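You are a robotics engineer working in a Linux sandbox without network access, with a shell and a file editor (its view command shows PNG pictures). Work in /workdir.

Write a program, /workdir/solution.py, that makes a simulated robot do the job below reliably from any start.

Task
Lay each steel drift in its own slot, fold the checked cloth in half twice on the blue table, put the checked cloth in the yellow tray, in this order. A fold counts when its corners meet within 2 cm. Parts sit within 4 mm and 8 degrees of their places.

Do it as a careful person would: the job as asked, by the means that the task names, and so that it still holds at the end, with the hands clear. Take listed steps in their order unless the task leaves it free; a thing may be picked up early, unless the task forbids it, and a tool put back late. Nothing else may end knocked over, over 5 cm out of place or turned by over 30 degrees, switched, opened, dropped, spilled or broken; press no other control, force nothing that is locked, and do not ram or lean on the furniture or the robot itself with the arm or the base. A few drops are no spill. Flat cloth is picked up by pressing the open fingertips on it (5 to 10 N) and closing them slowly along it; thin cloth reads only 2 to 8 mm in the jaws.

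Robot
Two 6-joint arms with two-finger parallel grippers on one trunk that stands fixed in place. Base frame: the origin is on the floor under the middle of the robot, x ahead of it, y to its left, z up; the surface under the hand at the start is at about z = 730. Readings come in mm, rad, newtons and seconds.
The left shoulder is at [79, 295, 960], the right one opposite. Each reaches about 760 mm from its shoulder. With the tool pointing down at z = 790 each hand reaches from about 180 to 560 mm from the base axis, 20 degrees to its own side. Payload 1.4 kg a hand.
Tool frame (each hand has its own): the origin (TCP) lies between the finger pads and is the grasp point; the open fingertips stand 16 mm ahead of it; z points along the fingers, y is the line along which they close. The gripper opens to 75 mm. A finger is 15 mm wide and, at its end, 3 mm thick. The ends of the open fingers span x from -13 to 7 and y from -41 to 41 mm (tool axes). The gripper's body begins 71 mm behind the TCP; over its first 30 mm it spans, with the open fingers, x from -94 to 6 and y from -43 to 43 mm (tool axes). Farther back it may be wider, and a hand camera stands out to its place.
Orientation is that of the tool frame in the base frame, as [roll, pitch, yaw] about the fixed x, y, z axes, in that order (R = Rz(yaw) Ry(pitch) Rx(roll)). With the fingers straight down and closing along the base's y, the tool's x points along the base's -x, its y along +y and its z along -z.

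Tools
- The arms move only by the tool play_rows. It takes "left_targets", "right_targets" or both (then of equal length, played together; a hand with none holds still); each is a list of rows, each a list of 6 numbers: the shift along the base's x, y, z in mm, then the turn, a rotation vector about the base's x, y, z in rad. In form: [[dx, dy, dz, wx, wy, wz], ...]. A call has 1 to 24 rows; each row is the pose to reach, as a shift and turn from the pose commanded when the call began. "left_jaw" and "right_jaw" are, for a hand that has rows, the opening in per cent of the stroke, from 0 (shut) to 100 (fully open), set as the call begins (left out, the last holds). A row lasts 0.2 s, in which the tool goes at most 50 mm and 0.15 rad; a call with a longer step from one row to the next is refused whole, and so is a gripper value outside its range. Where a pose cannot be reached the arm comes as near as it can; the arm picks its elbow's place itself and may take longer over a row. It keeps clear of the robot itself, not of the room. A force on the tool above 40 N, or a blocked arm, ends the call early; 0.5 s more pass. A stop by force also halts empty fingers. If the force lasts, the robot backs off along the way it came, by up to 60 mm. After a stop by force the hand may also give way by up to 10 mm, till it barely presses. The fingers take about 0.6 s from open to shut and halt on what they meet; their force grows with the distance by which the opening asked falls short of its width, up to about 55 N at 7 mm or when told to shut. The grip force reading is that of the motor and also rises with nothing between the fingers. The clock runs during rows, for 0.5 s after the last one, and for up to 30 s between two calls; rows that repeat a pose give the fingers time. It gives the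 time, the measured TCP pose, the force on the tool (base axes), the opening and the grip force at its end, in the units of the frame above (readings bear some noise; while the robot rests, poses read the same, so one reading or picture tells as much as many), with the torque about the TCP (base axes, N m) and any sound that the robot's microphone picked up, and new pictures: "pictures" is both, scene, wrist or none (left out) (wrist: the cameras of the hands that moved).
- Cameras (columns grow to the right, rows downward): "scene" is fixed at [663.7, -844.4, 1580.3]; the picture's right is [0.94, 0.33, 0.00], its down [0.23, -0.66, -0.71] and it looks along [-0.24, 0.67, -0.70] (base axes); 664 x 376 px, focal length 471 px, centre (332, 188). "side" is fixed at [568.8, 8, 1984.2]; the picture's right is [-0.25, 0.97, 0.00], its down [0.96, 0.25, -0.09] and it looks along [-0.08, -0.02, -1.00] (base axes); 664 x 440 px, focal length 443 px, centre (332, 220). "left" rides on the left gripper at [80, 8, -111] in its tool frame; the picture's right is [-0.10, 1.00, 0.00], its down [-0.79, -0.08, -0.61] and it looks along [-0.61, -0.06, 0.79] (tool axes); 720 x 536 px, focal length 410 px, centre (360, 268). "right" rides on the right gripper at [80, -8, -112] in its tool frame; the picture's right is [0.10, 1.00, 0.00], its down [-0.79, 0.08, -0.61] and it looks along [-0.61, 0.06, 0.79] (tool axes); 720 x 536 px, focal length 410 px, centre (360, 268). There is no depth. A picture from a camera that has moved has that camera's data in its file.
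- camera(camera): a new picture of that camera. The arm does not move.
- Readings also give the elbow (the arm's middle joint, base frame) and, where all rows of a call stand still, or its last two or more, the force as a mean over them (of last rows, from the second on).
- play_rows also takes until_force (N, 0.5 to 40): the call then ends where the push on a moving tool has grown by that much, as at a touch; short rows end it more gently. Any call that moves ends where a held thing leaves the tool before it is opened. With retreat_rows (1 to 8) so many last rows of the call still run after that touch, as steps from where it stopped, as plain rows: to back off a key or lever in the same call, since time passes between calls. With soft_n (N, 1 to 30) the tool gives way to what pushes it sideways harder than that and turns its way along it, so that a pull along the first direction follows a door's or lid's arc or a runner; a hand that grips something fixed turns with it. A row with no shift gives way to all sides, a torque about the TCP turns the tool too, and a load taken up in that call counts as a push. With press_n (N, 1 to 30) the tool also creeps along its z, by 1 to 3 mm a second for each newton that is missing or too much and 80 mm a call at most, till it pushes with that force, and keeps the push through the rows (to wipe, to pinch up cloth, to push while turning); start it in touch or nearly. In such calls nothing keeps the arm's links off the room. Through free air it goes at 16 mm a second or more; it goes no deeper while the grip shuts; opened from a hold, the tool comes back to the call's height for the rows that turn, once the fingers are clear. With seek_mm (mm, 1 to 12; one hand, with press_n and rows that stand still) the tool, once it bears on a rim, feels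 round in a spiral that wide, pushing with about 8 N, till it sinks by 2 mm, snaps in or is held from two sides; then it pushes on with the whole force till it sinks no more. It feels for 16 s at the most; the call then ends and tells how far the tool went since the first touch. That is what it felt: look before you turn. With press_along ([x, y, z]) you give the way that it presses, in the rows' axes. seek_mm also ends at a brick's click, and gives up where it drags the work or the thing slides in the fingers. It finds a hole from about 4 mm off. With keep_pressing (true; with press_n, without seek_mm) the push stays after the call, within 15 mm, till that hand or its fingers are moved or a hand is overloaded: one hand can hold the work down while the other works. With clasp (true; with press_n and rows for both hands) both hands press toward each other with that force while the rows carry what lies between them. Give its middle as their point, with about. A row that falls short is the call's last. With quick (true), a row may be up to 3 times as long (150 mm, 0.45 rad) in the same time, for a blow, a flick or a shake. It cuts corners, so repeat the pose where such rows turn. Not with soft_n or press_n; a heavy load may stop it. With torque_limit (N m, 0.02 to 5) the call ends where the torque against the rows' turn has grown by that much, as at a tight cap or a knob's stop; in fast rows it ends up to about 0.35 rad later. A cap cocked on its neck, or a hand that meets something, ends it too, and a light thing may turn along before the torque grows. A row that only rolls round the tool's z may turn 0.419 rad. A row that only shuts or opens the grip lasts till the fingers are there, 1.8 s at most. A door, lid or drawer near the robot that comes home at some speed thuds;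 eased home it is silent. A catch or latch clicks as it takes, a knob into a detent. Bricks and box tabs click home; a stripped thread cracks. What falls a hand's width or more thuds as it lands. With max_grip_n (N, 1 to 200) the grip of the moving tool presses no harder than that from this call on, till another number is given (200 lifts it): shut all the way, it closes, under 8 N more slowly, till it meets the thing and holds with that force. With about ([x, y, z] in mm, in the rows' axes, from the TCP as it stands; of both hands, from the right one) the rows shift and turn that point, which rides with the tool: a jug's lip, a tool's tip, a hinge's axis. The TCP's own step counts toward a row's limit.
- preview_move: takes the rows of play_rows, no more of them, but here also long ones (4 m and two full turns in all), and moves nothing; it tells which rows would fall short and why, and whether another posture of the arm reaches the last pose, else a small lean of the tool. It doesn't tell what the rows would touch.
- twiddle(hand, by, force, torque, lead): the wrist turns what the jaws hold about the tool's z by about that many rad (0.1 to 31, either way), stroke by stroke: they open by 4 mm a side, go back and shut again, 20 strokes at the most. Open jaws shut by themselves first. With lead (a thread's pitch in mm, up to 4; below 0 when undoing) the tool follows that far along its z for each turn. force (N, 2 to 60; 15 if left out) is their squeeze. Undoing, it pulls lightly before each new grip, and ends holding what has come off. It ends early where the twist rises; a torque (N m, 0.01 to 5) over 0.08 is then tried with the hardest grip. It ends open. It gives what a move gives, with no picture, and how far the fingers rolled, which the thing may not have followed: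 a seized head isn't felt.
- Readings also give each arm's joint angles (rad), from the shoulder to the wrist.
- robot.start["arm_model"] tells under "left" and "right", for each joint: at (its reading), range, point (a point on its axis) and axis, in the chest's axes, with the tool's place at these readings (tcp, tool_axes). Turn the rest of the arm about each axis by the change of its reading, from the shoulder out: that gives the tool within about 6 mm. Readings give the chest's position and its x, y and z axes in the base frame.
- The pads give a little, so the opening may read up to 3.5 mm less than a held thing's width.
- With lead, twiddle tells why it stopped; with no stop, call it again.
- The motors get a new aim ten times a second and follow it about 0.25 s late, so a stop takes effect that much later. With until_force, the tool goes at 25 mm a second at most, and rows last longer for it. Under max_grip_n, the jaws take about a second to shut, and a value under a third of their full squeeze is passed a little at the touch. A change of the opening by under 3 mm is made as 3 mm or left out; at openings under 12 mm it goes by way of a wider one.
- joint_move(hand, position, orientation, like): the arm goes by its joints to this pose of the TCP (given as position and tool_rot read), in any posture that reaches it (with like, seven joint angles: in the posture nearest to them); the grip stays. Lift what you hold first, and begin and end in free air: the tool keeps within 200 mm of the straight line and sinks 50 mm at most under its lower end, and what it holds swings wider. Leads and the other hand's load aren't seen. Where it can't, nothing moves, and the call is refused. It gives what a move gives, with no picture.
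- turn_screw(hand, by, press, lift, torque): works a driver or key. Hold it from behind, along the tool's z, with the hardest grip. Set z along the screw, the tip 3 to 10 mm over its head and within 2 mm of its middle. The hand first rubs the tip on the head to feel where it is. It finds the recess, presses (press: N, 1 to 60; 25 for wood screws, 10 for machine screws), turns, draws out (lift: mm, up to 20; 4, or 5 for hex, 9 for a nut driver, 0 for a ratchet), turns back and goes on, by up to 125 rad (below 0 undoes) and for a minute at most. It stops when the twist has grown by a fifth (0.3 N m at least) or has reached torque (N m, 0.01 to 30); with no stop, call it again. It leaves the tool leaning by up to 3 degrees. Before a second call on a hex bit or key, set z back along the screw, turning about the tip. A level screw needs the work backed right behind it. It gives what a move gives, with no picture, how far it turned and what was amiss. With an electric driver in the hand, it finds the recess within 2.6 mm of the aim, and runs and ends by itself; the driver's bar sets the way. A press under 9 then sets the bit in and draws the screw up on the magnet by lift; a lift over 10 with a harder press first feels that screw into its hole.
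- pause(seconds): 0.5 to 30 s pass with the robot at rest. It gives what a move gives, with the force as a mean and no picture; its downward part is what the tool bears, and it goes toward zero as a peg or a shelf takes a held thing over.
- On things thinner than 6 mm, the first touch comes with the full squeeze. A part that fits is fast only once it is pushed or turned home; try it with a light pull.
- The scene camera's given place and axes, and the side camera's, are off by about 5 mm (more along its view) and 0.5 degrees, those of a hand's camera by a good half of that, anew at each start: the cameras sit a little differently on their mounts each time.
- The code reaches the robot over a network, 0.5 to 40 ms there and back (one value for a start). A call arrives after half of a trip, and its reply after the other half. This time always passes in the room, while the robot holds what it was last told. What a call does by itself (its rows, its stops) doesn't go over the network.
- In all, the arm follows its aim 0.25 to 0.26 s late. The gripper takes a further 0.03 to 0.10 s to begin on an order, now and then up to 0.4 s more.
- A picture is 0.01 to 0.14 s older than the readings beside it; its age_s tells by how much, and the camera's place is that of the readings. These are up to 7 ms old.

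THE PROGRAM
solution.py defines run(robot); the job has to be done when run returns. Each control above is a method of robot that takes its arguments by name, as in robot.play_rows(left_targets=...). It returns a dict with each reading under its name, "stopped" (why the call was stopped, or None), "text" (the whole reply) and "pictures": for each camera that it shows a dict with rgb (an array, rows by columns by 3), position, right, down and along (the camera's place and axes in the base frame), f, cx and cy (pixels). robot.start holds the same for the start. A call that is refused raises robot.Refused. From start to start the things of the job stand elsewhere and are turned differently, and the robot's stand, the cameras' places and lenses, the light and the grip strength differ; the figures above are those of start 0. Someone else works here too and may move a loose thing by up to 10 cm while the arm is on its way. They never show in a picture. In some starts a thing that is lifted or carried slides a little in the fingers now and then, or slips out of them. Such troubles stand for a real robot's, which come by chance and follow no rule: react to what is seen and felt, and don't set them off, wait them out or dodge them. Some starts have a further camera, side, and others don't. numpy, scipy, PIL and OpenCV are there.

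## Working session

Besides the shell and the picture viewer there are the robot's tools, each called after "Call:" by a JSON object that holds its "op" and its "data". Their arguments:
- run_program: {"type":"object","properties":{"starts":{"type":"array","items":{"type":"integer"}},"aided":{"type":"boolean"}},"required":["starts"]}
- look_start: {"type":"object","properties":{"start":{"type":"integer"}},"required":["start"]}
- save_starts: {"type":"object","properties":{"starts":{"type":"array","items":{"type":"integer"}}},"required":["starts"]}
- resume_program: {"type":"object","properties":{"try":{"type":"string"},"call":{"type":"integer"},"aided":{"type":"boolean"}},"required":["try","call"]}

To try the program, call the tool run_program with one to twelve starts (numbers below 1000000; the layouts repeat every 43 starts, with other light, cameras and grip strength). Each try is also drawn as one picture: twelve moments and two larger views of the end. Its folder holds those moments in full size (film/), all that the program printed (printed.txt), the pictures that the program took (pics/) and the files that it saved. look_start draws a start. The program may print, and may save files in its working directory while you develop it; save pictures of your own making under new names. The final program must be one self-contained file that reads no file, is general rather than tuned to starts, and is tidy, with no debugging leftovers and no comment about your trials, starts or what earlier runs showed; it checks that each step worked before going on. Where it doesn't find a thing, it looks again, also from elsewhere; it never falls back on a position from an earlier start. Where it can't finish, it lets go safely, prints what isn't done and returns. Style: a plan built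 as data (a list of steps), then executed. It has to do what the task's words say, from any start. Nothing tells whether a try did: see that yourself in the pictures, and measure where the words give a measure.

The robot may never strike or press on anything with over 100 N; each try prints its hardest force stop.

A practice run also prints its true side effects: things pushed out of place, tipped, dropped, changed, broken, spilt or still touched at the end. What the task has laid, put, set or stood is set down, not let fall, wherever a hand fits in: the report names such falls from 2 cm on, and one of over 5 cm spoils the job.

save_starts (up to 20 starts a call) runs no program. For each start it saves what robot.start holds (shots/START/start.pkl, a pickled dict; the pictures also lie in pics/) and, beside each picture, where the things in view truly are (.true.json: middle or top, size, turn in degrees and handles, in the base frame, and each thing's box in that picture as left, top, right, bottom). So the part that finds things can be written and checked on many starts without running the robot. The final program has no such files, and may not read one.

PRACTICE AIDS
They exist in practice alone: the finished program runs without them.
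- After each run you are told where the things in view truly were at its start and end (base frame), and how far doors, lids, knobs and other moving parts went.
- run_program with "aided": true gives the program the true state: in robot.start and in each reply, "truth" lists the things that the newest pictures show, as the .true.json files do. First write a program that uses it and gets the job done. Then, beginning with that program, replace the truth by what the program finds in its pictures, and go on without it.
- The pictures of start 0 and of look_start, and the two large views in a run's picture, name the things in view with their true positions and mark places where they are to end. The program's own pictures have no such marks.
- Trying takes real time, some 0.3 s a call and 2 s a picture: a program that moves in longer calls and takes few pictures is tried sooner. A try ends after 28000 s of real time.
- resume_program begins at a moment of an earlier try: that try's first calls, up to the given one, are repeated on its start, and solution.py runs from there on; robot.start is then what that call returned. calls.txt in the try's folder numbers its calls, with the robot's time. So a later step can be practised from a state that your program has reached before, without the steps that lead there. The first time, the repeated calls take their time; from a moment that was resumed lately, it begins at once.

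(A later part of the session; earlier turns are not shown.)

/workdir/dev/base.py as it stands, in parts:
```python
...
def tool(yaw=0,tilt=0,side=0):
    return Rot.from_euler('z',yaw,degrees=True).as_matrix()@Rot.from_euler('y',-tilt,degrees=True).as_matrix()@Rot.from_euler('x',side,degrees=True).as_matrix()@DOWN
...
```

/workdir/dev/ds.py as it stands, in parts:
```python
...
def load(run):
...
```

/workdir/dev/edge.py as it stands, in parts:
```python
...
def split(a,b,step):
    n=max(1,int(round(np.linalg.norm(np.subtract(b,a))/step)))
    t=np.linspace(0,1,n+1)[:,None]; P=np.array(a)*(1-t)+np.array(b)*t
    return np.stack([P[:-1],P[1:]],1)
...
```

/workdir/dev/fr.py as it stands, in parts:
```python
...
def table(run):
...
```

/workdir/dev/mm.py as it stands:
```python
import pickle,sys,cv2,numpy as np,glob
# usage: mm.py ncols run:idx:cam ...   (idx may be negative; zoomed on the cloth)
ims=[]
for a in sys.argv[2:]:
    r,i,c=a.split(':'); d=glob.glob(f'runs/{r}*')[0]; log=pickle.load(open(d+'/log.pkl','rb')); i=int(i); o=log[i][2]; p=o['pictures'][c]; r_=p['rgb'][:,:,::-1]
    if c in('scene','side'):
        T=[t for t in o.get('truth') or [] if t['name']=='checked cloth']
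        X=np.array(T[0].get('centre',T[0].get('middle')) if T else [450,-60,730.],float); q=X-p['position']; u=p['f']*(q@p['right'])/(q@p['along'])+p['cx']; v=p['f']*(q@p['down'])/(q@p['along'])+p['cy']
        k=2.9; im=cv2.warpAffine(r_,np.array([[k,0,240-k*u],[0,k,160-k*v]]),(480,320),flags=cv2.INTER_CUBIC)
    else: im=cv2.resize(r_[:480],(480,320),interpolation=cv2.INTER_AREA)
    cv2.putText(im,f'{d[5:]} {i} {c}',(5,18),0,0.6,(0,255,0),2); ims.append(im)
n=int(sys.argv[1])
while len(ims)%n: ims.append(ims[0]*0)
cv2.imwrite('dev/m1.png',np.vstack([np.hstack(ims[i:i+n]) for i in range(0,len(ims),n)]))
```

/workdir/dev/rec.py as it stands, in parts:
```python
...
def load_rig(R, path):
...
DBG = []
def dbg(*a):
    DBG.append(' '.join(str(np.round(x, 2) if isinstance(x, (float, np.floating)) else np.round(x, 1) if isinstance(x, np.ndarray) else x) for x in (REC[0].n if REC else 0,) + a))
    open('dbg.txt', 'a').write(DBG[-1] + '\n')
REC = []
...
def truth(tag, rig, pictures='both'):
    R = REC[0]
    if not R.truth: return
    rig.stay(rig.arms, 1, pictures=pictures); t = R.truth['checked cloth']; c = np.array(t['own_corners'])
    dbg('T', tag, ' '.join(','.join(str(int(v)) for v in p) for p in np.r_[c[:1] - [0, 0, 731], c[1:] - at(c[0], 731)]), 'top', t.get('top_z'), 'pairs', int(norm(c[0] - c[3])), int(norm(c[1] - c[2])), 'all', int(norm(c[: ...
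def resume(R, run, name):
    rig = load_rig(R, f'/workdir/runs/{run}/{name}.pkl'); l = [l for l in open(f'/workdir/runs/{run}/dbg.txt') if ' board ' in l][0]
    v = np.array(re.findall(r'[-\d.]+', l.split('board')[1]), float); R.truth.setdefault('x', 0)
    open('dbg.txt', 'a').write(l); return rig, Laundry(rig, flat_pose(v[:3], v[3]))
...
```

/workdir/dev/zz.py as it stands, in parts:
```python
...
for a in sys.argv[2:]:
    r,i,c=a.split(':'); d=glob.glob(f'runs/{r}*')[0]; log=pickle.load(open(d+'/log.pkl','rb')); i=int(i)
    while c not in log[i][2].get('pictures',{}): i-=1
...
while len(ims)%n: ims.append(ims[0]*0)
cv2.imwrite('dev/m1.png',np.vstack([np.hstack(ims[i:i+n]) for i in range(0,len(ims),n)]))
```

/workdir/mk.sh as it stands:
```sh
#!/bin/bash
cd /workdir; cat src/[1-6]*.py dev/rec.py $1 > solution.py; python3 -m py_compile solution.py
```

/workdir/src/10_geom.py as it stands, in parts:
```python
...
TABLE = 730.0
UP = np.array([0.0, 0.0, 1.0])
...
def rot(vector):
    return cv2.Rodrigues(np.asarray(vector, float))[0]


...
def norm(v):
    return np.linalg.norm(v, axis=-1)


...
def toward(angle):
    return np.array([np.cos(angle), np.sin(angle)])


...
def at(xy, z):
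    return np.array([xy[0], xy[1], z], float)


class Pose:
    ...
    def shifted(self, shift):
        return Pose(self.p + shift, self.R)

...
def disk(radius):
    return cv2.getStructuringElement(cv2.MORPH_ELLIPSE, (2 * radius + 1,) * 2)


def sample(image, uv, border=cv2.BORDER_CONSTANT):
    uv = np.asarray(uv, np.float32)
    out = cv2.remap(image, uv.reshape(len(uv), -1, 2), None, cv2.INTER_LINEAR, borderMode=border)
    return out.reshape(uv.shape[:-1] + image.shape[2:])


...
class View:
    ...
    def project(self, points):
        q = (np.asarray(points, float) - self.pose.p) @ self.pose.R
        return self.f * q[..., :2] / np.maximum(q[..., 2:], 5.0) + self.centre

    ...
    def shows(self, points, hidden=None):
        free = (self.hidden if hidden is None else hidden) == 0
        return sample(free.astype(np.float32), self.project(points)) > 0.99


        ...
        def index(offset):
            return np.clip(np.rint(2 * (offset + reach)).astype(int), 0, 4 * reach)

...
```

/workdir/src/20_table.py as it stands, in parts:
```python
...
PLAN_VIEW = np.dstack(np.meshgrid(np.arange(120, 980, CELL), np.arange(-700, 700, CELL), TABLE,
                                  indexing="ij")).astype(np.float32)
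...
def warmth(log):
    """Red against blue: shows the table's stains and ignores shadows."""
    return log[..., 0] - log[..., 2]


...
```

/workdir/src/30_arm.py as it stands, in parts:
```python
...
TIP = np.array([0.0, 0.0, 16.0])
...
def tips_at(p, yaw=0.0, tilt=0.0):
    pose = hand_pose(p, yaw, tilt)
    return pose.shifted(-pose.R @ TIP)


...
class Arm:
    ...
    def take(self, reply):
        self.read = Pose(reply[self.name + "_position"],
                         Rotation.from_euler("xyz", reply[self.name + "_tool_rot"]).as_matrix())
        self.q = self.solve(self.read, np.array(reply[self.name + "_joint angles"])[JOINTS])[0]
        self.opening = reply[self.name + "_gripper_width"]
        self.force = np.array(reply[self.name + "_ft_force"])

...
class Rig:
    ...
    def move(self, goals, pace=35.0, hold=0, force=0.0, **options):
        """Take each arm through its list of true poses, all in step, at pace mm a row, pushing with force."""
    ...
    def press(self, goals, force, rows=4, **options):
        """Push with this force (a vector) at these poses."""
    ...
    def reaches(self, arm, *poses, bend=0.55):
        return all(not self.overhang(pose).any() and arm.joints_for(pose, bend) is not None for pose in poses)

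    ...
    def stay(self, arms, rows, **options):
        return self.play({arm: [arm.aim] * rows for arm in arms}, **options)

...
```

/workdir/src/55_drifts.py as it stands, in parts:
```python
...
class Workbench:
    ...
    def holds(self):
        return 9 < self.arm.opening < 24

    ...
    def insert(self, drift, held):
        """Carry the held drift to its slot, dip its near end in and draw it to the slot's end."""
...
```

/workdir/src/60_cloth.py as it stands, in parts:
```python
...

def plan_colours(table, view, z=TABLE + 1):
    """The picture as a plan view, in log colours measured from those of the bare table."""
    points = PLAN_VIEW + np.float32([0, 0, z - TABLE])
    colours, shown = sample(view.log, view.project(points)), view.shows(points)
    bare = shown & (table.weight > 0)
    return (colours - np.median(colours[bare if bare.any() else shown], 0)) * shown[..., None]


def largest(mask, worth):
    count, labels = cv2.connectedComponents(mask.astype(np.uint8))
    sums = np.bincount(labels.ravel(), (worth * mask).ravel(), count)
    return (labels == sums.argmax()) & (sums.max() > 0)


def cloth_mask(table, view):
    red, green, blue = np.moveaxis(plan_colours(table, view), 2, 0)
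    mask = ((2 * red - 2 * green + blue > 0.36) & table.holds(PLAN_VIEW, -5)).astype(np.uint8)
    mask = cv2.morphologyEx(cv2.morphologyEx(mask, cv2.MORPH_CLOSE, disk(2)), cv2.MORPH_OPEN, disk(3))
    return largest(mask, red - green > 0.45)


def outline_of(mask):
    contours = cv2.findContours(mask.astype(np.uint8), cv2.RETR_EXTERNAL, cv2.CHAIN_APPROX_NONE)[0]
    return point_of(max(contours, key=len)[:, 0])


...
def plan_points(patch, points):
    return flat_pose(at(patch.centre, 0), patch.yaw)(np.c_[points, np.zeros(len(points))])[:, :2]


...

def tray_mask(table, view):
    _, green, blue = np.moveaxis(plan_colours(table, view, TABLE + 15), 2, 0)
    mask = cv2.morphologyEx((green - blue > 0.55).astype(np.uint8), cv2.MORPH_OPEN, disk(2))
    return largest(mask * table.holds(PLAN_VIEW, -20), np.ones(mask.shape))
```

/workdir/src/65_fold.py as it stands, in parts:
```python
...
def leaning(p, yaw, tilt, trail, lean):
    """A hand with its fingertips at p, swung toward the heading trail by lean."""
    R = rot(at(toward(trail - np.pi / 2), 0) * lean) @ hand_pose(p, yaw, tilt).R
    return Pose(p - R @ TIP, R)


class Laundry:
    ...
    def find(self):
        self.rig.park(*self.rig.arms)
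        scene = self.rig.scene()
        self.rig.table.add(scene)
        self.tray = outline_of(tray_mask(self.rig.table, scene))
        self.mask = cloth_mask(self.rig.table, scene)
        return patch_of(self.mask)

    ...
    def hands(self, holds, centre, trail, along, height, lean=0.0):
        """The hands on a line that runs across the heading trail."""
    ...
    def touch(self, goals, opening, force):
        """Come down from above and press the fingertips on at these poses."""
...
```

```bash
cd /workdir; cat > dev/e23.py <<'E'
A=dict(); B=dict(tamp=14, W=44, G=60); Cc=dict(tamp=14, W=44, G=60, push=5); D=dict(tamp=14, W=44, G=60, push=5, lean=0.12)
SETS = [[B, Cc, D, A] * 3]
def pinch(rig, C, V):
    P = dict(gap=8, W=50, off=-10, F=12, lean=0.17, tilt=0.0, G=7, tamp=0, push=0); P.update(V); arm = rig.right
    p = C.find(); trail = p.yaw + np.pi / 2; d = at(toward(trail), 0)
    c = p.centre + toward(trail) * (P['W'] / 2 - P['gap'] - p.size[1] / 2) + P['off'] * toward(trail + np.pi / 2)
    pose = lambda h, s=0: leaning(at(c, TABLE + 1 + h + P['W'] / 2 * P['lean']) + d * s, p.yaw, P['tilt'], trail, P['lean'])
    C.touch({arm: pose(0)}, P['W'], 5 if P['tamp'] else P['F'])
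    s0 = (arm.pose(TIP) - pose(0)(TIP)) @ d
    if P['tamp']:
        rig.press({arm: pose(0, P['tamp'])}, -2.5 * UP + 2 * d, rows=5)
        rig.press({arm: pose(0, P['tamp'])}, -(P['F'] - 2) * UP + P['push'] * d, rows=3)
    rig.stay([arm], 1, pictures='wrist'); s1 = (arm.pose(TIP) - pose(0)(TIP)) @ d; l1 = np.arcsin(arm.pose.R[:, 2] @ d)
    if P['G'] < 8: rig.stay([arm], 12, jaw=0, max_grip_n=P['G'])
    rig.stay([arm], 8, jaw=0, max_grip_n=60); rig.stay([arm], 1, pictures='wrist'); n = REC[0].n; j = arm.opening; s2 = (arm.pose(TIP) - pose(0)(TIP)) @ d
    rig.press({arm: pose(0, s2)}, -2 * UP)
    rig.move({arm: [pose(25, s2)]}, pace=10); rig.stay([arm], 1, pictures='both')
    j2 = arm.opening; z = np.array(REC[0].truth['checked cloth']['own_corners'])[:, 2] - 731
    rig.move({arm: [pose(15, s2 - 12), pose(5, s2 - 22)]}, pace=10); rig.stay([arm], 6, jaw=70); rig.move({arm: [pose(30, s2 - 22), pose(90, s2 - 22)]}, pace=15)
    rig.stay([arm], 1, pictures='both'); k = np.array(REC[0].truth['checked cloth']['own_corners']); r = ((k[[0, 3, 2]] - k[1]) @ rot(UP * p.yaw))[:, :2]
    dbg('P', n, [a for a, b in globals().items() if b is V][0], 's', round(s0), round(s1), round(s2), 'l', l1, 'jaw', j, j2, 'up', *z.astype(int), 'after', *[f'{x:.0f},{y:.0f}' for x, y in r])
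    return norm(k[:, None] - k).max()
def go(R):
    rig, C = resume(R, '046_start1', 'rig3')
    for a in rig.arms: a.take(R.start); a.aim = a.read
    for V in SETS[-1]:
        try:
            if pinch(rig, C, V) > 30: break
        except Trouble as e: dbg('P', e); break
    print(*[l for l in DBG if ' P ' in l], sep='\n')
E
./mk.sh dev/e23.py
```

```text
(no output)
```

Call:
{"op": "resume_program", "data": {"try": "046_start1", "call": 193, "aided": true}}

```text
start 1: the program ran to its end; ended at 448 s after 76 calls; force stops 0; side effects: none; picture: runs/060_start1/film.png
truly, at the start (base frame, mm): long drift middle [380.0, 444.0, 738.0], turned -85.0 degrees; medium drift middle [303.0, 175.0, 738.0], turned 106.0 degrees; short drift middle [384.0, 268.0, 738.0], turned -103.0 degrees; stubby drift middle [452.0, 263.0, 738.0], turned 90.0 degrees; tiny drift middle [380.0, 159.0, 738.0], turned 161.0 degrees; checked cloth middle [485.0, -35.0, 731.0], its own corners [[312.0, 103.0, 731.0], [350.0, -210.0, 731.0], [662.0, -173.0, 731.0], [625.0, 141.0, 731.0]], 100% lying open; blue table top [545.0, 35.0, 730.0], turned -90.0 degrees; yellow tray top [429.0, -353.0, 734.0], turned -86.0 degrees; yellow tray middle [429.0, -353.0, 745.0], turned -86.0 degrees
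truly, at the end (base frame, mm): long drift middle [579.0, 385.0, 754.0], turned -180.0 degrees; medium drift middle [579.0, 338.0, 754.0], turned 180.0 degrees; short drift middle [579.0, 290.0, 754.0], turned 0.0 degrees; stubby drift middle [579.0, 241.0, 754.0], turned 0.0 degrees; tiny drift middle [579.0, 193.0, 754.0], turned -179.0 degrees; checked cloth middle [474.0, -146.0, 735.0], its own corners [[569.0, -166.0, 735.0], [575.0, -152.0, 731.0], [576.0, -157.0, 732.0], [572.0, -169.0, 732.0]], 26% lying open; blue table top [545.0, 35.0, 730.0], turned -90.0 degrees; yellow tray top [429.0, -356.0, 734.0], turned -87.0 degrees; yellow tray middle [429.0, -356.0, 745.0], turned -87.0 degrees
20 P 13 B s -1 2 4 l 0.14 jaw 3.7 3.7 up 41 29 36 38 after -5,-2 -4,-4 0,-2
40 P 33 Cc s -2 4 35 l 0.13 jaw 4.1 4.1 up 51 7 37 42 after -4,-4 -5,-8 1,-1
59 P 52 D s -2 20 24 l 0.11 jaw 0.0 0.0 up 4 0 2 3 after -4,-1 -6,-6 0,0
76 P a pose is out of the right arm's reach
```

```bash
cd /workdir; python3 - <<'E'
s=open('dev/e23.py').read()
s=s.replace("SETS = [[B, Cc, D, A] * 3]","A=dict(G=60, steps=(45, 40, 35, 30, 25, 20, 14)); B=dict(A, lean=0.12); Cc=dict(A, lean=0.22)\nSETS = [[A, B, Cc] * 3]")
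s=s.replace("    if P['G'] < 8:","    for w in P.get('steps', ()): rig.stay([arm], 1, jaw=w, max_grip_n=200, pictures='wrist')\n    if P['G'] < 8:")
s=s.replace("[pose(15, s2 - 12), pose(5, s2 - 22)]","[pose(15, s2), pose(5, s2 - 5)]").replace("s2 - 22","s2 - 5")
open('dev/e23.py','w').write(s)
E
./mk.sh dev/e23.py
```

```text
(no output)
```

Call:
{"op": "resume_program", "data": {"try": "046_start1", "call": 193, "aided": true}}

```text
start 1: the program ran to its end; ended at 510 s after 121 calls; force stops 0; side effects: none; picture: runs/061_start1/film.png
truly, at the start (base frame, mm): long drift middle [380.0, 444.0, 738.0], turned -85.0 degrees; medium drift middle [303.0, 175.0, 738.0], turned 106.0 degrees; short drift middle [384.0, 268.0, 738.0], turned -103.0 degrees; stubby drift middle [452.0, 263.0, 738.0], turned 90.0 degrees; tiny drift middle [380.0, 159.0, 738.0], turned 161.0 degrees; checked cloth middle [485.0, -35.0, 731.0], its own corners [[312.0, 103.0, 731.0], [350.0, -210.0, 731.0], [662.0, -173.0, 731.0], [625.0, 141.0, 731.0]], 100% lying open; blue table top [545.0, 35.0, 730.0], turned -90.0 degrees; yellow tray top [429.0, -353.0, 734.0], turned -86.0 degrees; yellow tray middle [429.0, -353.0, 745.0], turned -86.0 degrees
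truly, at the end (base frame, mm): long drift middle [579.0, 385.0, 754.0], turned -180.0 degrees; medium drift middle [579.0, 338.0, 754.0], turned 180.0 degrees; short drift middle [579.0, 290.0, 754.0], turned 0.0 degrees; stubby drift middle [579.0, 241.0, 754.0], turned 0.0 degrees; tiny drift middle [579.0, 193.0, 754.0], turned -179.0 degrees; checked cloth middle [504.0, -145.0, 735.0], its own corners [[588.0, -211.0, 733.0], [588.0, -183.0, 731.0], [583.0, -186.0, 732.0], [592.0, -212.0, 731.0]], 27% lying open; blue table top [545.0, 35.0, 730.0], turned -90.0 degrees; yellow tray top [428.0, -358.0, 734.0], turned -88.0 degrees; yellow tray middle [428.0, -358.0, 745.0], turned -88.0 degrees
25 P 18 A s -1 -1 -4 l 0.16 jaw 2.4 2.4 up 35 0 1 20 after 4,1 -1,-4 1,-1
50 P 43 B s -2 -2 -2 l 0.12 jaw 2.7 2.7 up 59 1 27 25 after -10,-19 -11,-17 -9,-4
73 P 66 Cc s -3 -3 -4 l 0.21 jaw 0.0 0.0 up 3 0 1 2 after -8,-16 -5,-15 -9,-4
98 P 91 A s -4 -4 -1 l 0.16 jaw 6.5 3.1 up 47 0 40 45 after -16,-21 -10,-23 -8,-1
121 P a pose is out of the right arm's reach
```

```bash
cd /workdir; cat > dev/zs.py <<'E'
import pickle,cv2,numpy as np,sys,glob
# usage: zs.py cam run:a:b ...  (one row each, zoom on the fingertips)
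rows=[]; c=sys.argv[1]
for a in sys.argv[2:]:
    r,i0,i1=a.split(':'); d=glob.glob(f'runs/{r}*')[0]; log=pickle.load(open(d+'/log.pkl','rb')); ims=[]
    for i in range(int(i0),int(i1)+1):
        if c in log[i][2].get('pictures',{}):
            im=np.ascontiguousarray(log[i][2]['pictures'][c]['rgb'][90:300,255:445,::-1]); cv2.putText(im,f'{i} w{log[i][2][c+"_gripper_width"]}',(3,14),0,0.45,(0,255,0),1); ims.append(im)
    rows.append(np.hstack(ims))
w=max(r.shape[1] for r in rows)
cv2.imwrite('dev/m1.png',np.vstack([np.pad(r,((0,0),(0,w-r.shape[1]),(0,0))) for r in rows]))
E
python3 dev/zs.py right 061:9:18 061:34:43 061:57:66 061:82:91
```

```text
(no output)
```

View /workdir/dev/m1.png

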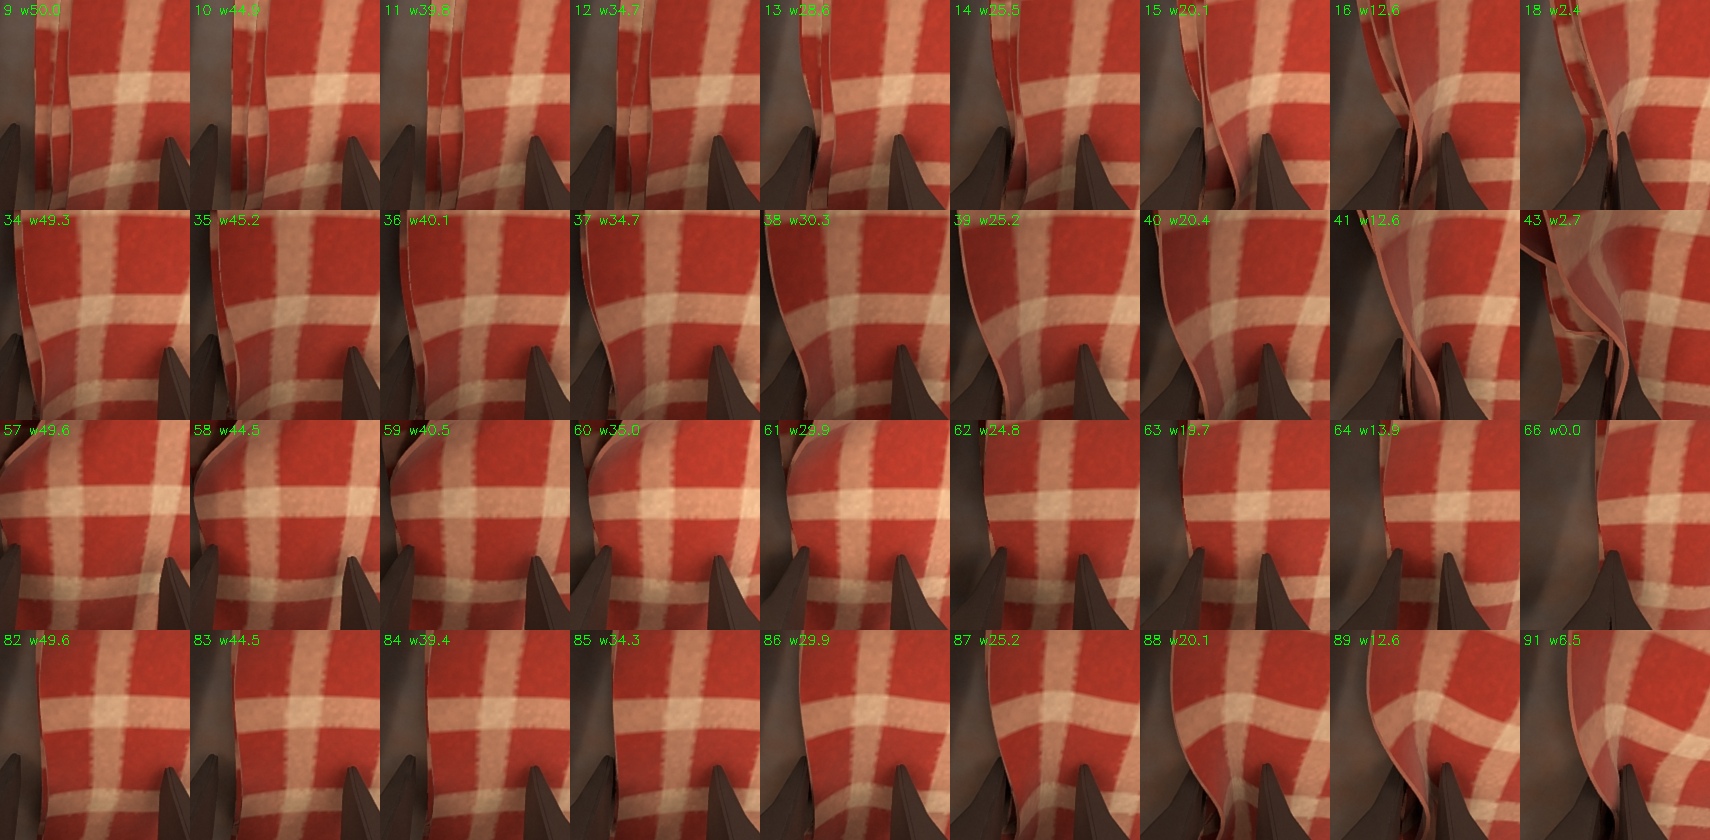

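```bash
cd /workdir; cat dev/ld.py | head -20; cat > dev/t40.py <<'E'
import sys,glob; sys.path.insert(0,'dev')
exec(''.join(open(f).read() for f in sorted(glob.glob('src/[1-6]*.py')))+open('dev/rec.py').read())
rig=load_rig(None,'runs/046_start1/rig3.pkl'); arm=rig.right
for a in sys.argv[1:]:
    r,i0,i1=a.split(':'); log=pickle.load(open(glob.glob(f'runs/{r}*')[0]+'/log.pkl','rb')); out=[]
    for i in range(int(i0),int(i1)+1):
        if log[i][0]!='play_rows': continue
        arm.take(log[i][2]); p=arm.pose; t=p([[0,-arm.opening/2,16],[0,arm.opening/2,16]])
        out.append(f'{i}: w{arm.opening} zo{t[0,2]-730:.1f} zi{t[1,2]-730:.1f} yo{t[0,1]:.0f} t{p.R[2,0]:.3f} F{arm.force[2]:.0f},{arm.force[1]:.0f}')
    print(r,' | '.join(out))
E
python3 dev/t40.py 061:9:18 061:34:43 060:9:13 059:41:45 059:89:93 059:58:62
```

```text
import pickle,glob,sys,time
for f in sorted(glob.glob('/workdir/src/[1-8]*.py')): exec(open(f).read())
exec(open('/workdir/dev/rec.py').read())
061 9: w50.0 zo-1.1 zi7.0 yo-204 t0.013 F12,0 | 10: w44.9 zo-1.0 zi5.9 yo-203 t0.011 F10,1 | 11: w39.8 zo-1.1 zi4.8 yo-202 t0.011 F10,0 | 12: w34.7 zo-1.0 zi3.9 yo-201 t0.008 F11,-0 | 13: w28.6 zo-1.0 zi2.9 yo-199 t0.009 F10,0 | 14: w25.5 zo-1.0 zi2.7 yo-198 t0.009 F10,-1 | 15: w20.1 zo-0.4 zi2.6 yo-196 t0.009 F11,-1 | 16: w12.6 zo0.6 zi2.5 yo-192 t0.013 F11,-1 | 17: w2.4 zo2.3 zi2.7 yo-185 t0.015 F12,-1 | 18: w2.4 zo2.3 zi2.7 yo-185 t0.015 F11,-1
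061 34: w49.3 zo-1.1 zi4.6 yo-210 t0.011 F12,2 | 35: w45.2 zo-1.1 zi3.7 yo-209 t0.011 F11,0 | 36: w40.1 zo-1.3 zi2.8 yo-209 t0.009 F11,0 | 37: w34.7 zo-1.1 zi2.5 yo-205 t0.009 F11,-1 | 38: w30.3 zo-1.1 zi2.3 yo-203 t0.008 F11,2 | 39: w25.2 zo-0.9 zi1.7 yo-202 t0.011 F12,-1 | 40: w20.4 zo-0.0 zi2.2 yo-201 t0.014 F10,-1 | 41: w12.6 zo1.1 zi2.5 yo-197 t0.016 F13,-1 | 42: w2.7 zo6.2 zi6.6 yo-191 t0.042 F13,-0 | 43: w2.7 zo6.2 zi6.6 yo-191 t0.042 F13,-0
060 9: w44.5 zo0.2 zi6.5 yo-199 t-0.001 F3,-3 | 10: w44.2 zo-1.2 zi4.9 yo-200 t0.001 F11,-1 | 11: w44.2 zo-1.2 zi4.9 yo-200 t0.001 F11,-2 | 12: w3.7 zo6.1 zi6.7 yo-181 t0.023 F14,-3 | 13: w3.7 zo6.1 zi6.7 yo-181 t0.023 F14,-2
059 41: w50.0 zo-1.2 zi6.8 yo-194 t0.013 F12,1 | 42: w22.4 zo-0.9 zi2.4 yo-187 t0.010 F10,-2 | 43: w22.4 zo-0.9 zi2.4 yo-187 t0.010 F11,-1 | 44: w4.4 zo26.5 zi27.2 yo-168 t0.011 F-1,-1 | 45: w4.4 zo26.6 zi27.3 yo-168 t0.011 F-1,0
059 89: w43.5 zo-1.2 zi6.0 yo-207 t0.003 F12,0 | 90: w24.1 zo-1.0 zi2.4 yo-202 t-0.001 F11,0 | 91: w24.1 zo-1.0 zi2.4 yo-202 t-0.001 F11,0 | 92: w4.1 zo24.8 zi25.5 yo-190 t0.013 F-1,0 | 93: w4.1 zo24.7 zi25.4 yo-190 t0.013 F-1,-0
059 58: w49.3 zo-1.0 zi3.7 yo-199 t0.010 F12,0 | 59: w15.3 zo-0.5 zi1.4 yo-181 t0.008 F11,0 | 60: w15.3 zo-0.5 zi1.4 yo-181 t0.008 F11,0 | 61: w15.0 zo25.7 zi26.9 yo-186 t0.010 F-2,0 | 62: w15.0 zo25.6 zi26.8 yo-186 t0.010 F-1,1
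```

```bash
cd /workdir; cat > dev/e23.py <<'E'
A=dict(); B=dict(off=40); Cc=dict(off=55)
SETS = [[B, A, Cc] * 4]
def pinch(rig, C, V):
    P = dict(gap=9, W=50, off=0, F=12, lean=0.17, tilt=0.0, G=7); P.update(V); arm = rig.right
    p = C.find(); trail = p.yaw + np.pi / 2; d = at(toward(trail), 0)
    c = p.centre + toward(trail) * (P['W'] / 2 - P['gap'] - p.size[1] / 2) + P['off'] * toward(trail + np.pi / 2)
    pose = lambda h, s=0: leaning(at(c, TABLE + 1 + h + P['W'] / 2 * P['lean']) + d * s, p.yaw, P['tilt'], trail, P['lean'])
    def zs():
        rig.stay([arm], 1, pictures='both'); return (np.array(REC[0].truth['checked cloth']['own_corners'])[[1, 2, 3, 0], 2] - 731).astype(int)
    C.touch({arm: pose(0)}, P['W'], P['F'])
    rig.stay([arm], 12, jaw=0, max_grip_n=P['G'], pictures='wrist'); n = REC[0].n; j = arm.opening; s2 = (arm.pose(TIP) - pose(0)(TIP)) @ d
    rig.press({arm: pose(0, s2)}, -1 * UP); rig.stay([arm], 3); j1 = arm.opening; rig.stay([arm], 3, jaw=0, max_grip_n=60)
    rig.move({arm: [pose(25, s2)]}, pace=10); z = zs(); j2 = arm.opening; z2 = []
    if z[1] > 10:
        rig.move({arm: [pose(70, s2)]}, pace=10); z2 = zs()
        home = lambda s, h: leaning(at(np.array([440, -150]) + [-P['off'], s], TABLE + h), 0.1, 0, np.pi / 2 + 0.1, 0.2)
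        rig.move({arm: [pose(150, s2 + 40), home(120, 150), home(80, 120), home(30, 70), home(5, 25), home(0, 8)]}, pace=15)
    else: rig.move({arm: [pose(15, s2), pose(5, s2 - 5)]}, pace=10)
    rig.stay([arm], 6, jaw=70); q = arm.pose; rig.move({arm: [q.shifted(UP * 25), q.shifted(UP * 90)]}, pace=15)
    rig.stay([arm], 1, pictures='both'); k = np.array(REC[0].truth['checked cloth']['own_corners']); r = ((k[[2, 3, 0]] - k[1]) @ rot(UP * p.yaw))[:, :2]
    dbg('P', n, [a for a, b in globals().items() if b is V][0], 'jaw', j, j1, j2, 'up', *z, '/', *z2, 'after', *[f'{x:.0f},{y:.0f}' for x, y in r])
    return norm(k[:, None] - k).max()
def go(R):
    rig, C = resume(R, '046_start1', 'rig3')
    for a in rig.arms: a.take(R.start); a.aim = a.read
    for V in SETS[-1]:
        try:
            if pinch(rig, C, V) > 35: break
        except Trouble as e: dbg('P', e); break
    print(*[l for l in DBG if ' P ' in l], sep='\n')
E
./mk.sh dev/e23.py
```

```text
(no output)
```

Call:
{"op": "resume_program", "data": {"try": "046_start1", "call": 193, "aided": true}}

```text
start 1: the program ran to its end; ended at 367 s after 19 calls; force stops 0; side effects: none; picture: runs/062_start1/film.png
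truly, at the start (base frame, mm): long drift middle [380.0, 444.0, 738.0], turned -85.0 degrees; medium drift middle [303.0, 175.0, 738.0], turned 106.0 degrees; short drift middle [384.0, 268.0, 738.0], turned -103.0 degrees; stubby drift middle [452.0, 263.0, 738.0], turned 90.0 degrees; tiny drift middle [380.0, 159.0, 738.0], turned 161.0 degrees; checked cloth middle [485.0, -35.0, 731.0], its own corners [[312.0, 103.0, 731.0], [350.0, -210.0, 731.0], [662.0, -173.0, 731.0], [625.0, 141.0, 731.0]], 100% lying open; blue table top [545.0, 35.0, 730.0], turned -90.0 degrees; yellow tray top [429.0, -353.0, 734.0], turned -86.0 degrees; yellow tray middle [429.0, -353.0, 745.0], turned -86.0 degrees
truly, at the end (base frame, mm): long drift middle [579.0, 385.0, 754.0], turned -180.0 degrees; medium drift middle [579.0, 338.0, 754.0], turned 180.0 degrees; short drift middle [579.0, 290.0, 754.0], turned 0.0 degrees; stubby drift middle [579.0, 241.0, 754.0], turned 0.0 degrees; tiny drift middle [579.0, 193.0, 754.0], turned -179.0 degrees; checked cloth middle [420.0, -86.0, 741.0], its own corners [[499.0, -140.0, 731.0], [402.0, -82.0, 731.0], [447.0, -176.0, 731.0], [446.0, -144.0, 732.0]], 23% lying open; blue table top [545.0, 35.0, 730.0], turned -90.0 degrees; yellow tray top [429.0, -353.0, 734.0], turned -86.0 degrees; yellow tray middle [429.0, -353.0, 745.0], turned -86.0 degrees
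19 P 7 B jaw 24.8 10.9 4.4 up 10 18 20 30 / 33 39 43 64 after 16,-103 24,-72 76,-83
```

```bash
cd /workdir; python3 dev/mm.py 3 062:13:right 062:15:right 062:15:scene 062:19:scene 062:19:right 062:7:right; grep -n . runs/062_start1/calls.txt | tail -5
```

```text
208:208 360.1 s play_rows
209:209 362.2 s play_rows
210:210 364.3 s play_rows
211:211 366.5 s play_rows
212:212 367.2 s play_rowsTraceback (most recent call last):
  File "/workdir/dev/mm.py", line 5, in <module>
    r,i,c=a.split(':'); d=glob.glob(f'runs/{r}*')[0]; log=pickle.load(open(d+'/log.pkl','rb')); i=int(i); o=log[i][2]; p=o['pictures'][c]; r_=p['rgb'][:,:,::-1]
                                                                                                                         ~~~~~~~~~~~~~^^^
KeyError: 'right'
```

View /workdir/dev/m1.png

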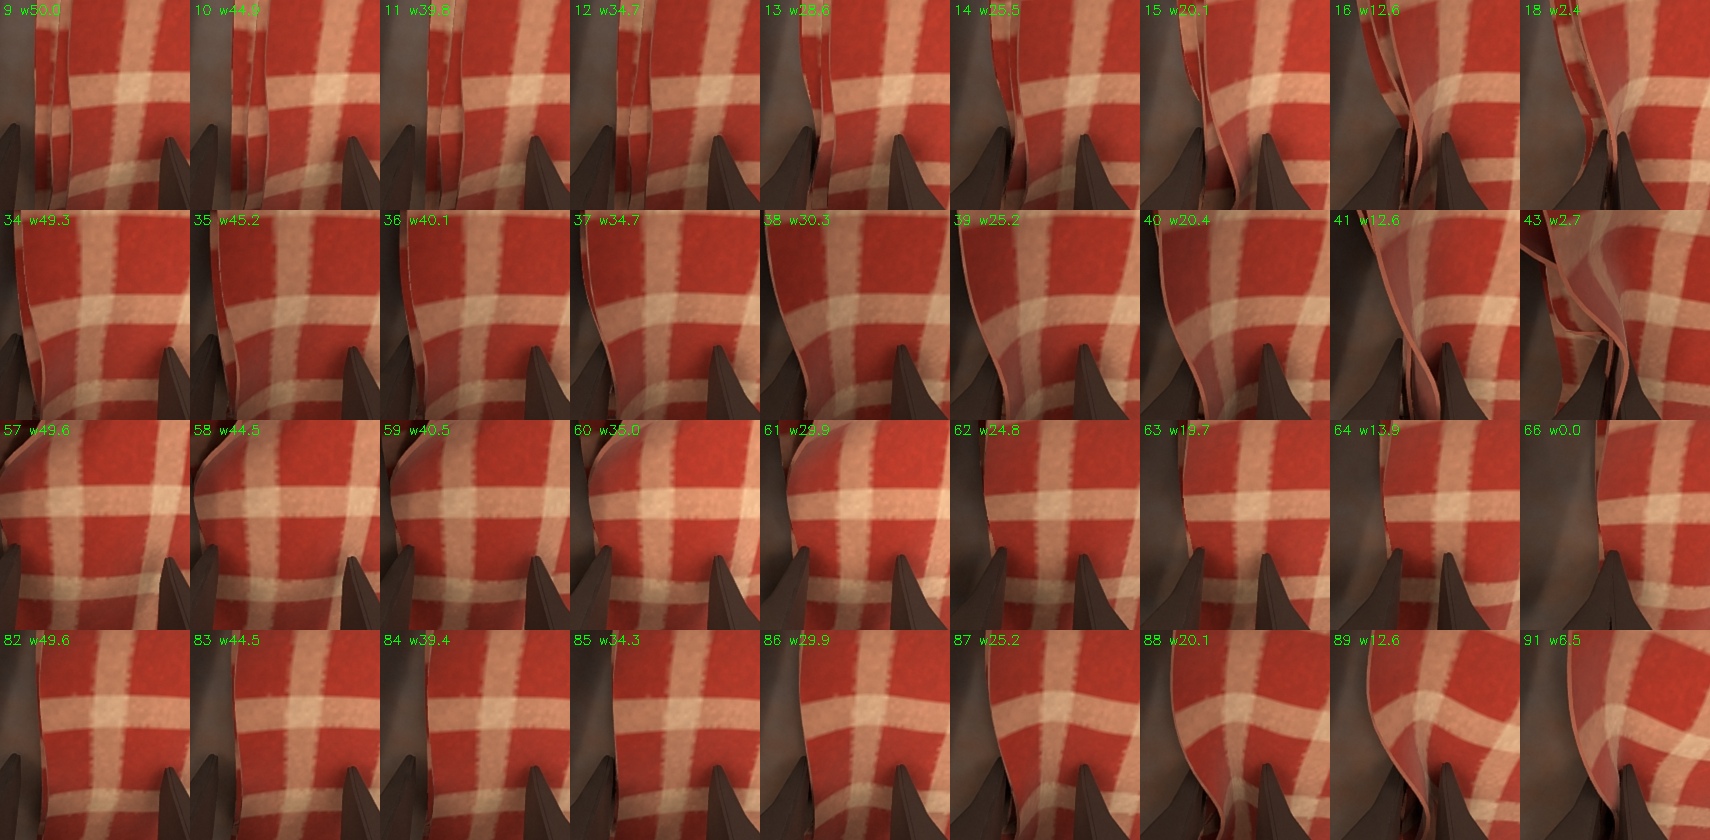

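```bash
cd /workdir; sed -i "s/i=int(i); o=log\[i\]\[2\];/i=int(i); i=max(j for j in range(i%len(log)+1) if c in log[j][2].get('pictures',{})); o=log[i][2];/" dev/mm.py; python3 dev/mm.py 3 062:14:right 062:19:scene 062:19:right
```

```text
(no output)
```

View /workdir/dev/m1.png

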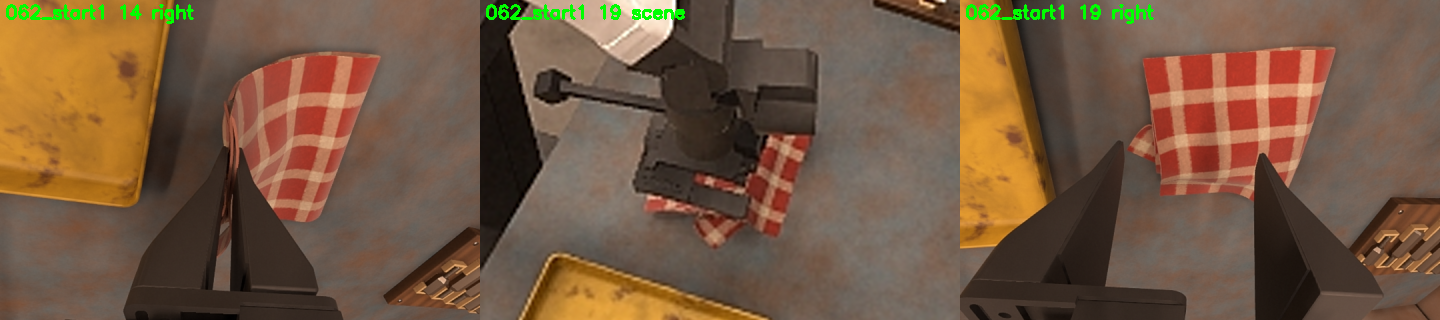

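```bash
cd /workdir; python3 - <<'E'
s=open('dev/e23.py').read()
s=s.replace("A=dict(); B=dict(off=40); Cc=dict(off=55)\nSETS = [[B, A, Cc] * 4]","A=dict(off=-20); B=dict(off=-20, lean=0.14, W=56); Cc=dict(off=-20, lean=0.2, W=46, gap=7)\nSETS = [[A, B, Cc] * 6]")
s=s.replace("if z[1] > 10:","if False:").replace("[pose(15, s2), pose(5, s2 - 5)]","[pose(15, s2 + 4), pose(4, s2 + 4)]")
open('dev/e23.py','w').write(s)
E
./mk.sh dev/e23.py
```

```text
(no output)
```

Call:
{"op": "resume_program", "data": {"try": "046_start1", "call": 193, "aided": true}}

```text
start 1: the program ran to its end; ended at 392 s after 35 calls; force stops 0; side effects: none; picture: runs/063_start1/film.png
truly, at the start (base frame, mm): long drift middle [380.0, 444.0, 738.0], turned -85.0 degrees; medium drift middle [303.0, 175.0, 738.0], turned 106.0 degrees; short drift middle [384.0, 268.0, 738.0], turned -103.0 degrees; stubby drift middle [452.0, 263.0, 738.0], turned 90.0 degrees; tiny drift middle [380.0, 159.0, 738.0], turned 161.0 degrees; checked cloth middle [485.0, -35.0, 731.0], its own corners [[312.0, 103.0, 731.0], [350.0, -210.0, 731.0], [662.0, -173.0, 731.0], [625.0, 141.0, 731.0]], 100% lying open; blue table top [545.0, 35.0, 730.0], turned -90.0 degrees; yellow tray top [429.0, -353.0, 734.0], turned -86.0 degrees; yellow tray middle [429.0, -353.0, 745.0], turned -86.0 degrees
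truly, at the end (base frame, mm): long drift middle [579.0, 385.0, 754.0], turned -180.0 degrees; medium drift middle [579.0, 338.0, 754.0], turned 180.0 degrees; short drift middle [579.0, 290.0, 754.0], turned 0.0 degrees; stubby drift middle [579.0, 241.0, 754.0], turned 0.0 degrees; tiny drift middle [579.0, 193.0, 754.0], turned -179.0 degrees; checked cloth middle [481.0, -150.0, 736.0], its own corners [[577.0, -181.0, 741.0], [582.0, -172.0, 731.0], [581.0, -174.0, 732.0], [575.0, -184.0, 736.0]], 26% lying open; blue table top [545.0, 35.0, 730.0], turned -90.0 degrees; yellow tray top [429.0, -353.0, 734.0], turned -86.0 degrees; yellow tray middle [429.0, -353.0, 745.0], turned -86.0 degrees
17 P 8 A jaw 24.5 14.6 4.1 up 29 37 39 44 / after 1,-1 -9,-3 -6,-0
33 P 24 B jaw 30.6 8.2 4.1 up 40 46 44 56 / after -2,-2 -10,-9 -8,-7
35 P a pose is out of the right arm's reach
```

```bash
cd /workdir; cp src/65_fold.py dev/old_fold_v2.py; cp src/60_cloth.py dev/old_cloth_v2.py; python3 - <<'E'
s=open('src/60_cloth.py').read()
a=s.index('def plan_colours'); b=s.index('def largest')
s=s[:a]+'''def plan_colours(table, view, z=TABLE + 1):
    """The picture as a plan view, in log colours measured from those of the bare table, and where it shows anything."""
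    points = PLAN_VIEW + np.float32([0, 0, z - TABLE])
    colours, shown = sample(view.log, view.project(points)), view.shows(points)
    shown &= view.pose.p[2] - z > 0.4 * norm(points - view.pose.p)
    bare = shown & (table.weight > 0)
    usual = np.percentile(warmth(colours[bare]), 50) if bare.any() else 0
    bare &= warmth(colours) <= usual + 0.3
    colours = colours - np.median(colours[bare if bare.any() else shown], 0)
    return np.moveaxis(colours * shown[..., None], 2, 0), shown & (colours.max(2) > -0.55)


'''+s[b:]
a=s.index('def cloth_mask'); b=s.index('def outline_of')
s=s[:a]+'''def cloth_marks(table, view, z=TABLE + 1):
    """Where a picture shows cloth colours, where red checks, and where anything but the dark hands."""
    (red, green, blue), shown = plan_colours(table, view, z)
    mask = ((2 * red - 2 * green + blue > 0.36) & table.holds(PLAN_VIEW, -5)).astype(np.uint8)
    mask = cv2.morphologyEx(cv2.morphologyEx(mask, cv2.MORPH_CLOSE, disk(2)), cv2.MORPH_OPEN, disk(2))
    return mask > 0, red - green > 0.45, shown


def cloth_mask(table, *views, z=TABLE + 1):
    """The ground that the cloth covers: some picture shows cloth there, and none shows anything else."""
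    cloth, checks, shown = np.moveaxis([cloth_marks(table, view, z) for view in views], 1, 0)
    mask = cloth.any(0) & ~(shown & ~cloth).any(0)
    return largest(cv2.morphologyEx(mask.astype(np.uint8), cv2.MORPH_OPEN, disk(3)), checks.any(0))


'''+s[b:]
a=s.index('def tray_mask')
s=s[:a]+'''def rim_of(patch):
    corners = np.array([[-1, -1], [1, -1], [1, 1], [-1, 1], [-1, -1]]) * patch.size / 2
    return plan_points(patch, np.vstack([np.linspace(a, b, 20) for a, b in zip(corners, corners[1:])]))


def tray_mask(table, *views):
    yellow, other = False, False
    for view in views:
        (_, green, blue), shown = plan_colours(table, view, TABLE + TRAY_RIM)
        mask = cv2.morphologyEx((green - blue > 0.55).astype(np.uint8), cv2.MORPH_CLOSE, disk(3)) > 0
        yellow, other = yellow | mask, other | (shown & ~mask)
    mask = cv2.morphologyEx((yellow & ~other).astype(np.uint8), cv2.MORPH_OPEN, disk(2))
    return largest(mask * table.holds(PLAN_VIEW, -20), np.ones(mask.shape))
'''
s=s.replace("def plan_colours","CLOTH = 317.0\nTRAY, TRAY_RIM = 225.0, 30.0\n\n\ndef plan_colours",1)
open('src/60_cloth.py','w').write(s)
E
cat > dev/t41.py <<'E'
exec(open('dev/ld.py').read())
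rig=load_rig(None,'runs/046_start1/rig3.pkl')
for arm in rig.arms:
  for bend in (0.7,0.5,0.35,0.2):
    out=[]
    for h in (0,30,70):
        r=400
        while rig.reaches(arm,tips_at([60+r*np.cos(.6),arm.side*(300-r*np.sin(.6)),TABLE+h],0,0),bend=bend): r+=3
        out.append(r)
    print(arm.name,bend,out)
t=time.time(); [rig.reaches(arm,tips_at([700,0,730],0,0)) for _ in range(20)]; print((time.time()-t)/20)
t=time.time(); [rig.reaches(arm,tips_at([400,-100,730],0,0)) for _ in range(20)]; print((time.time()-t)/20)
print(arm.points.round(), arm.tool.p)
E
python3 dev/t41.py; grep -n "BOARD_SIZE\b" src/50_board.py | head -2
```

```text
left 0.7 [505, 502, 496]
left 0.5 [514, 511, 505]
left 0.35 [517, 514, 508]
left 0.2 [520, 517, 511]
right 0.7 [490, 487, 481]
right 0.5 [499, 496, 490]
right 0.35 [502, 499, 493]
right 0.2 [505, 502, 493]
0.019424593448638915
0.0034487366676330565
[[  60. -300.  919.]
 [  74. -286.  960.]
 [ 127. -237. 1214.]
 [ 309.  -63. 1226.]
 [ 338.  -36. 1152.]
 [ 309.  -63. 1116.]] [265.78 -62.11 985.1 ]
10:BOARD_SIZE = np.array([168.0, 227.0])
```

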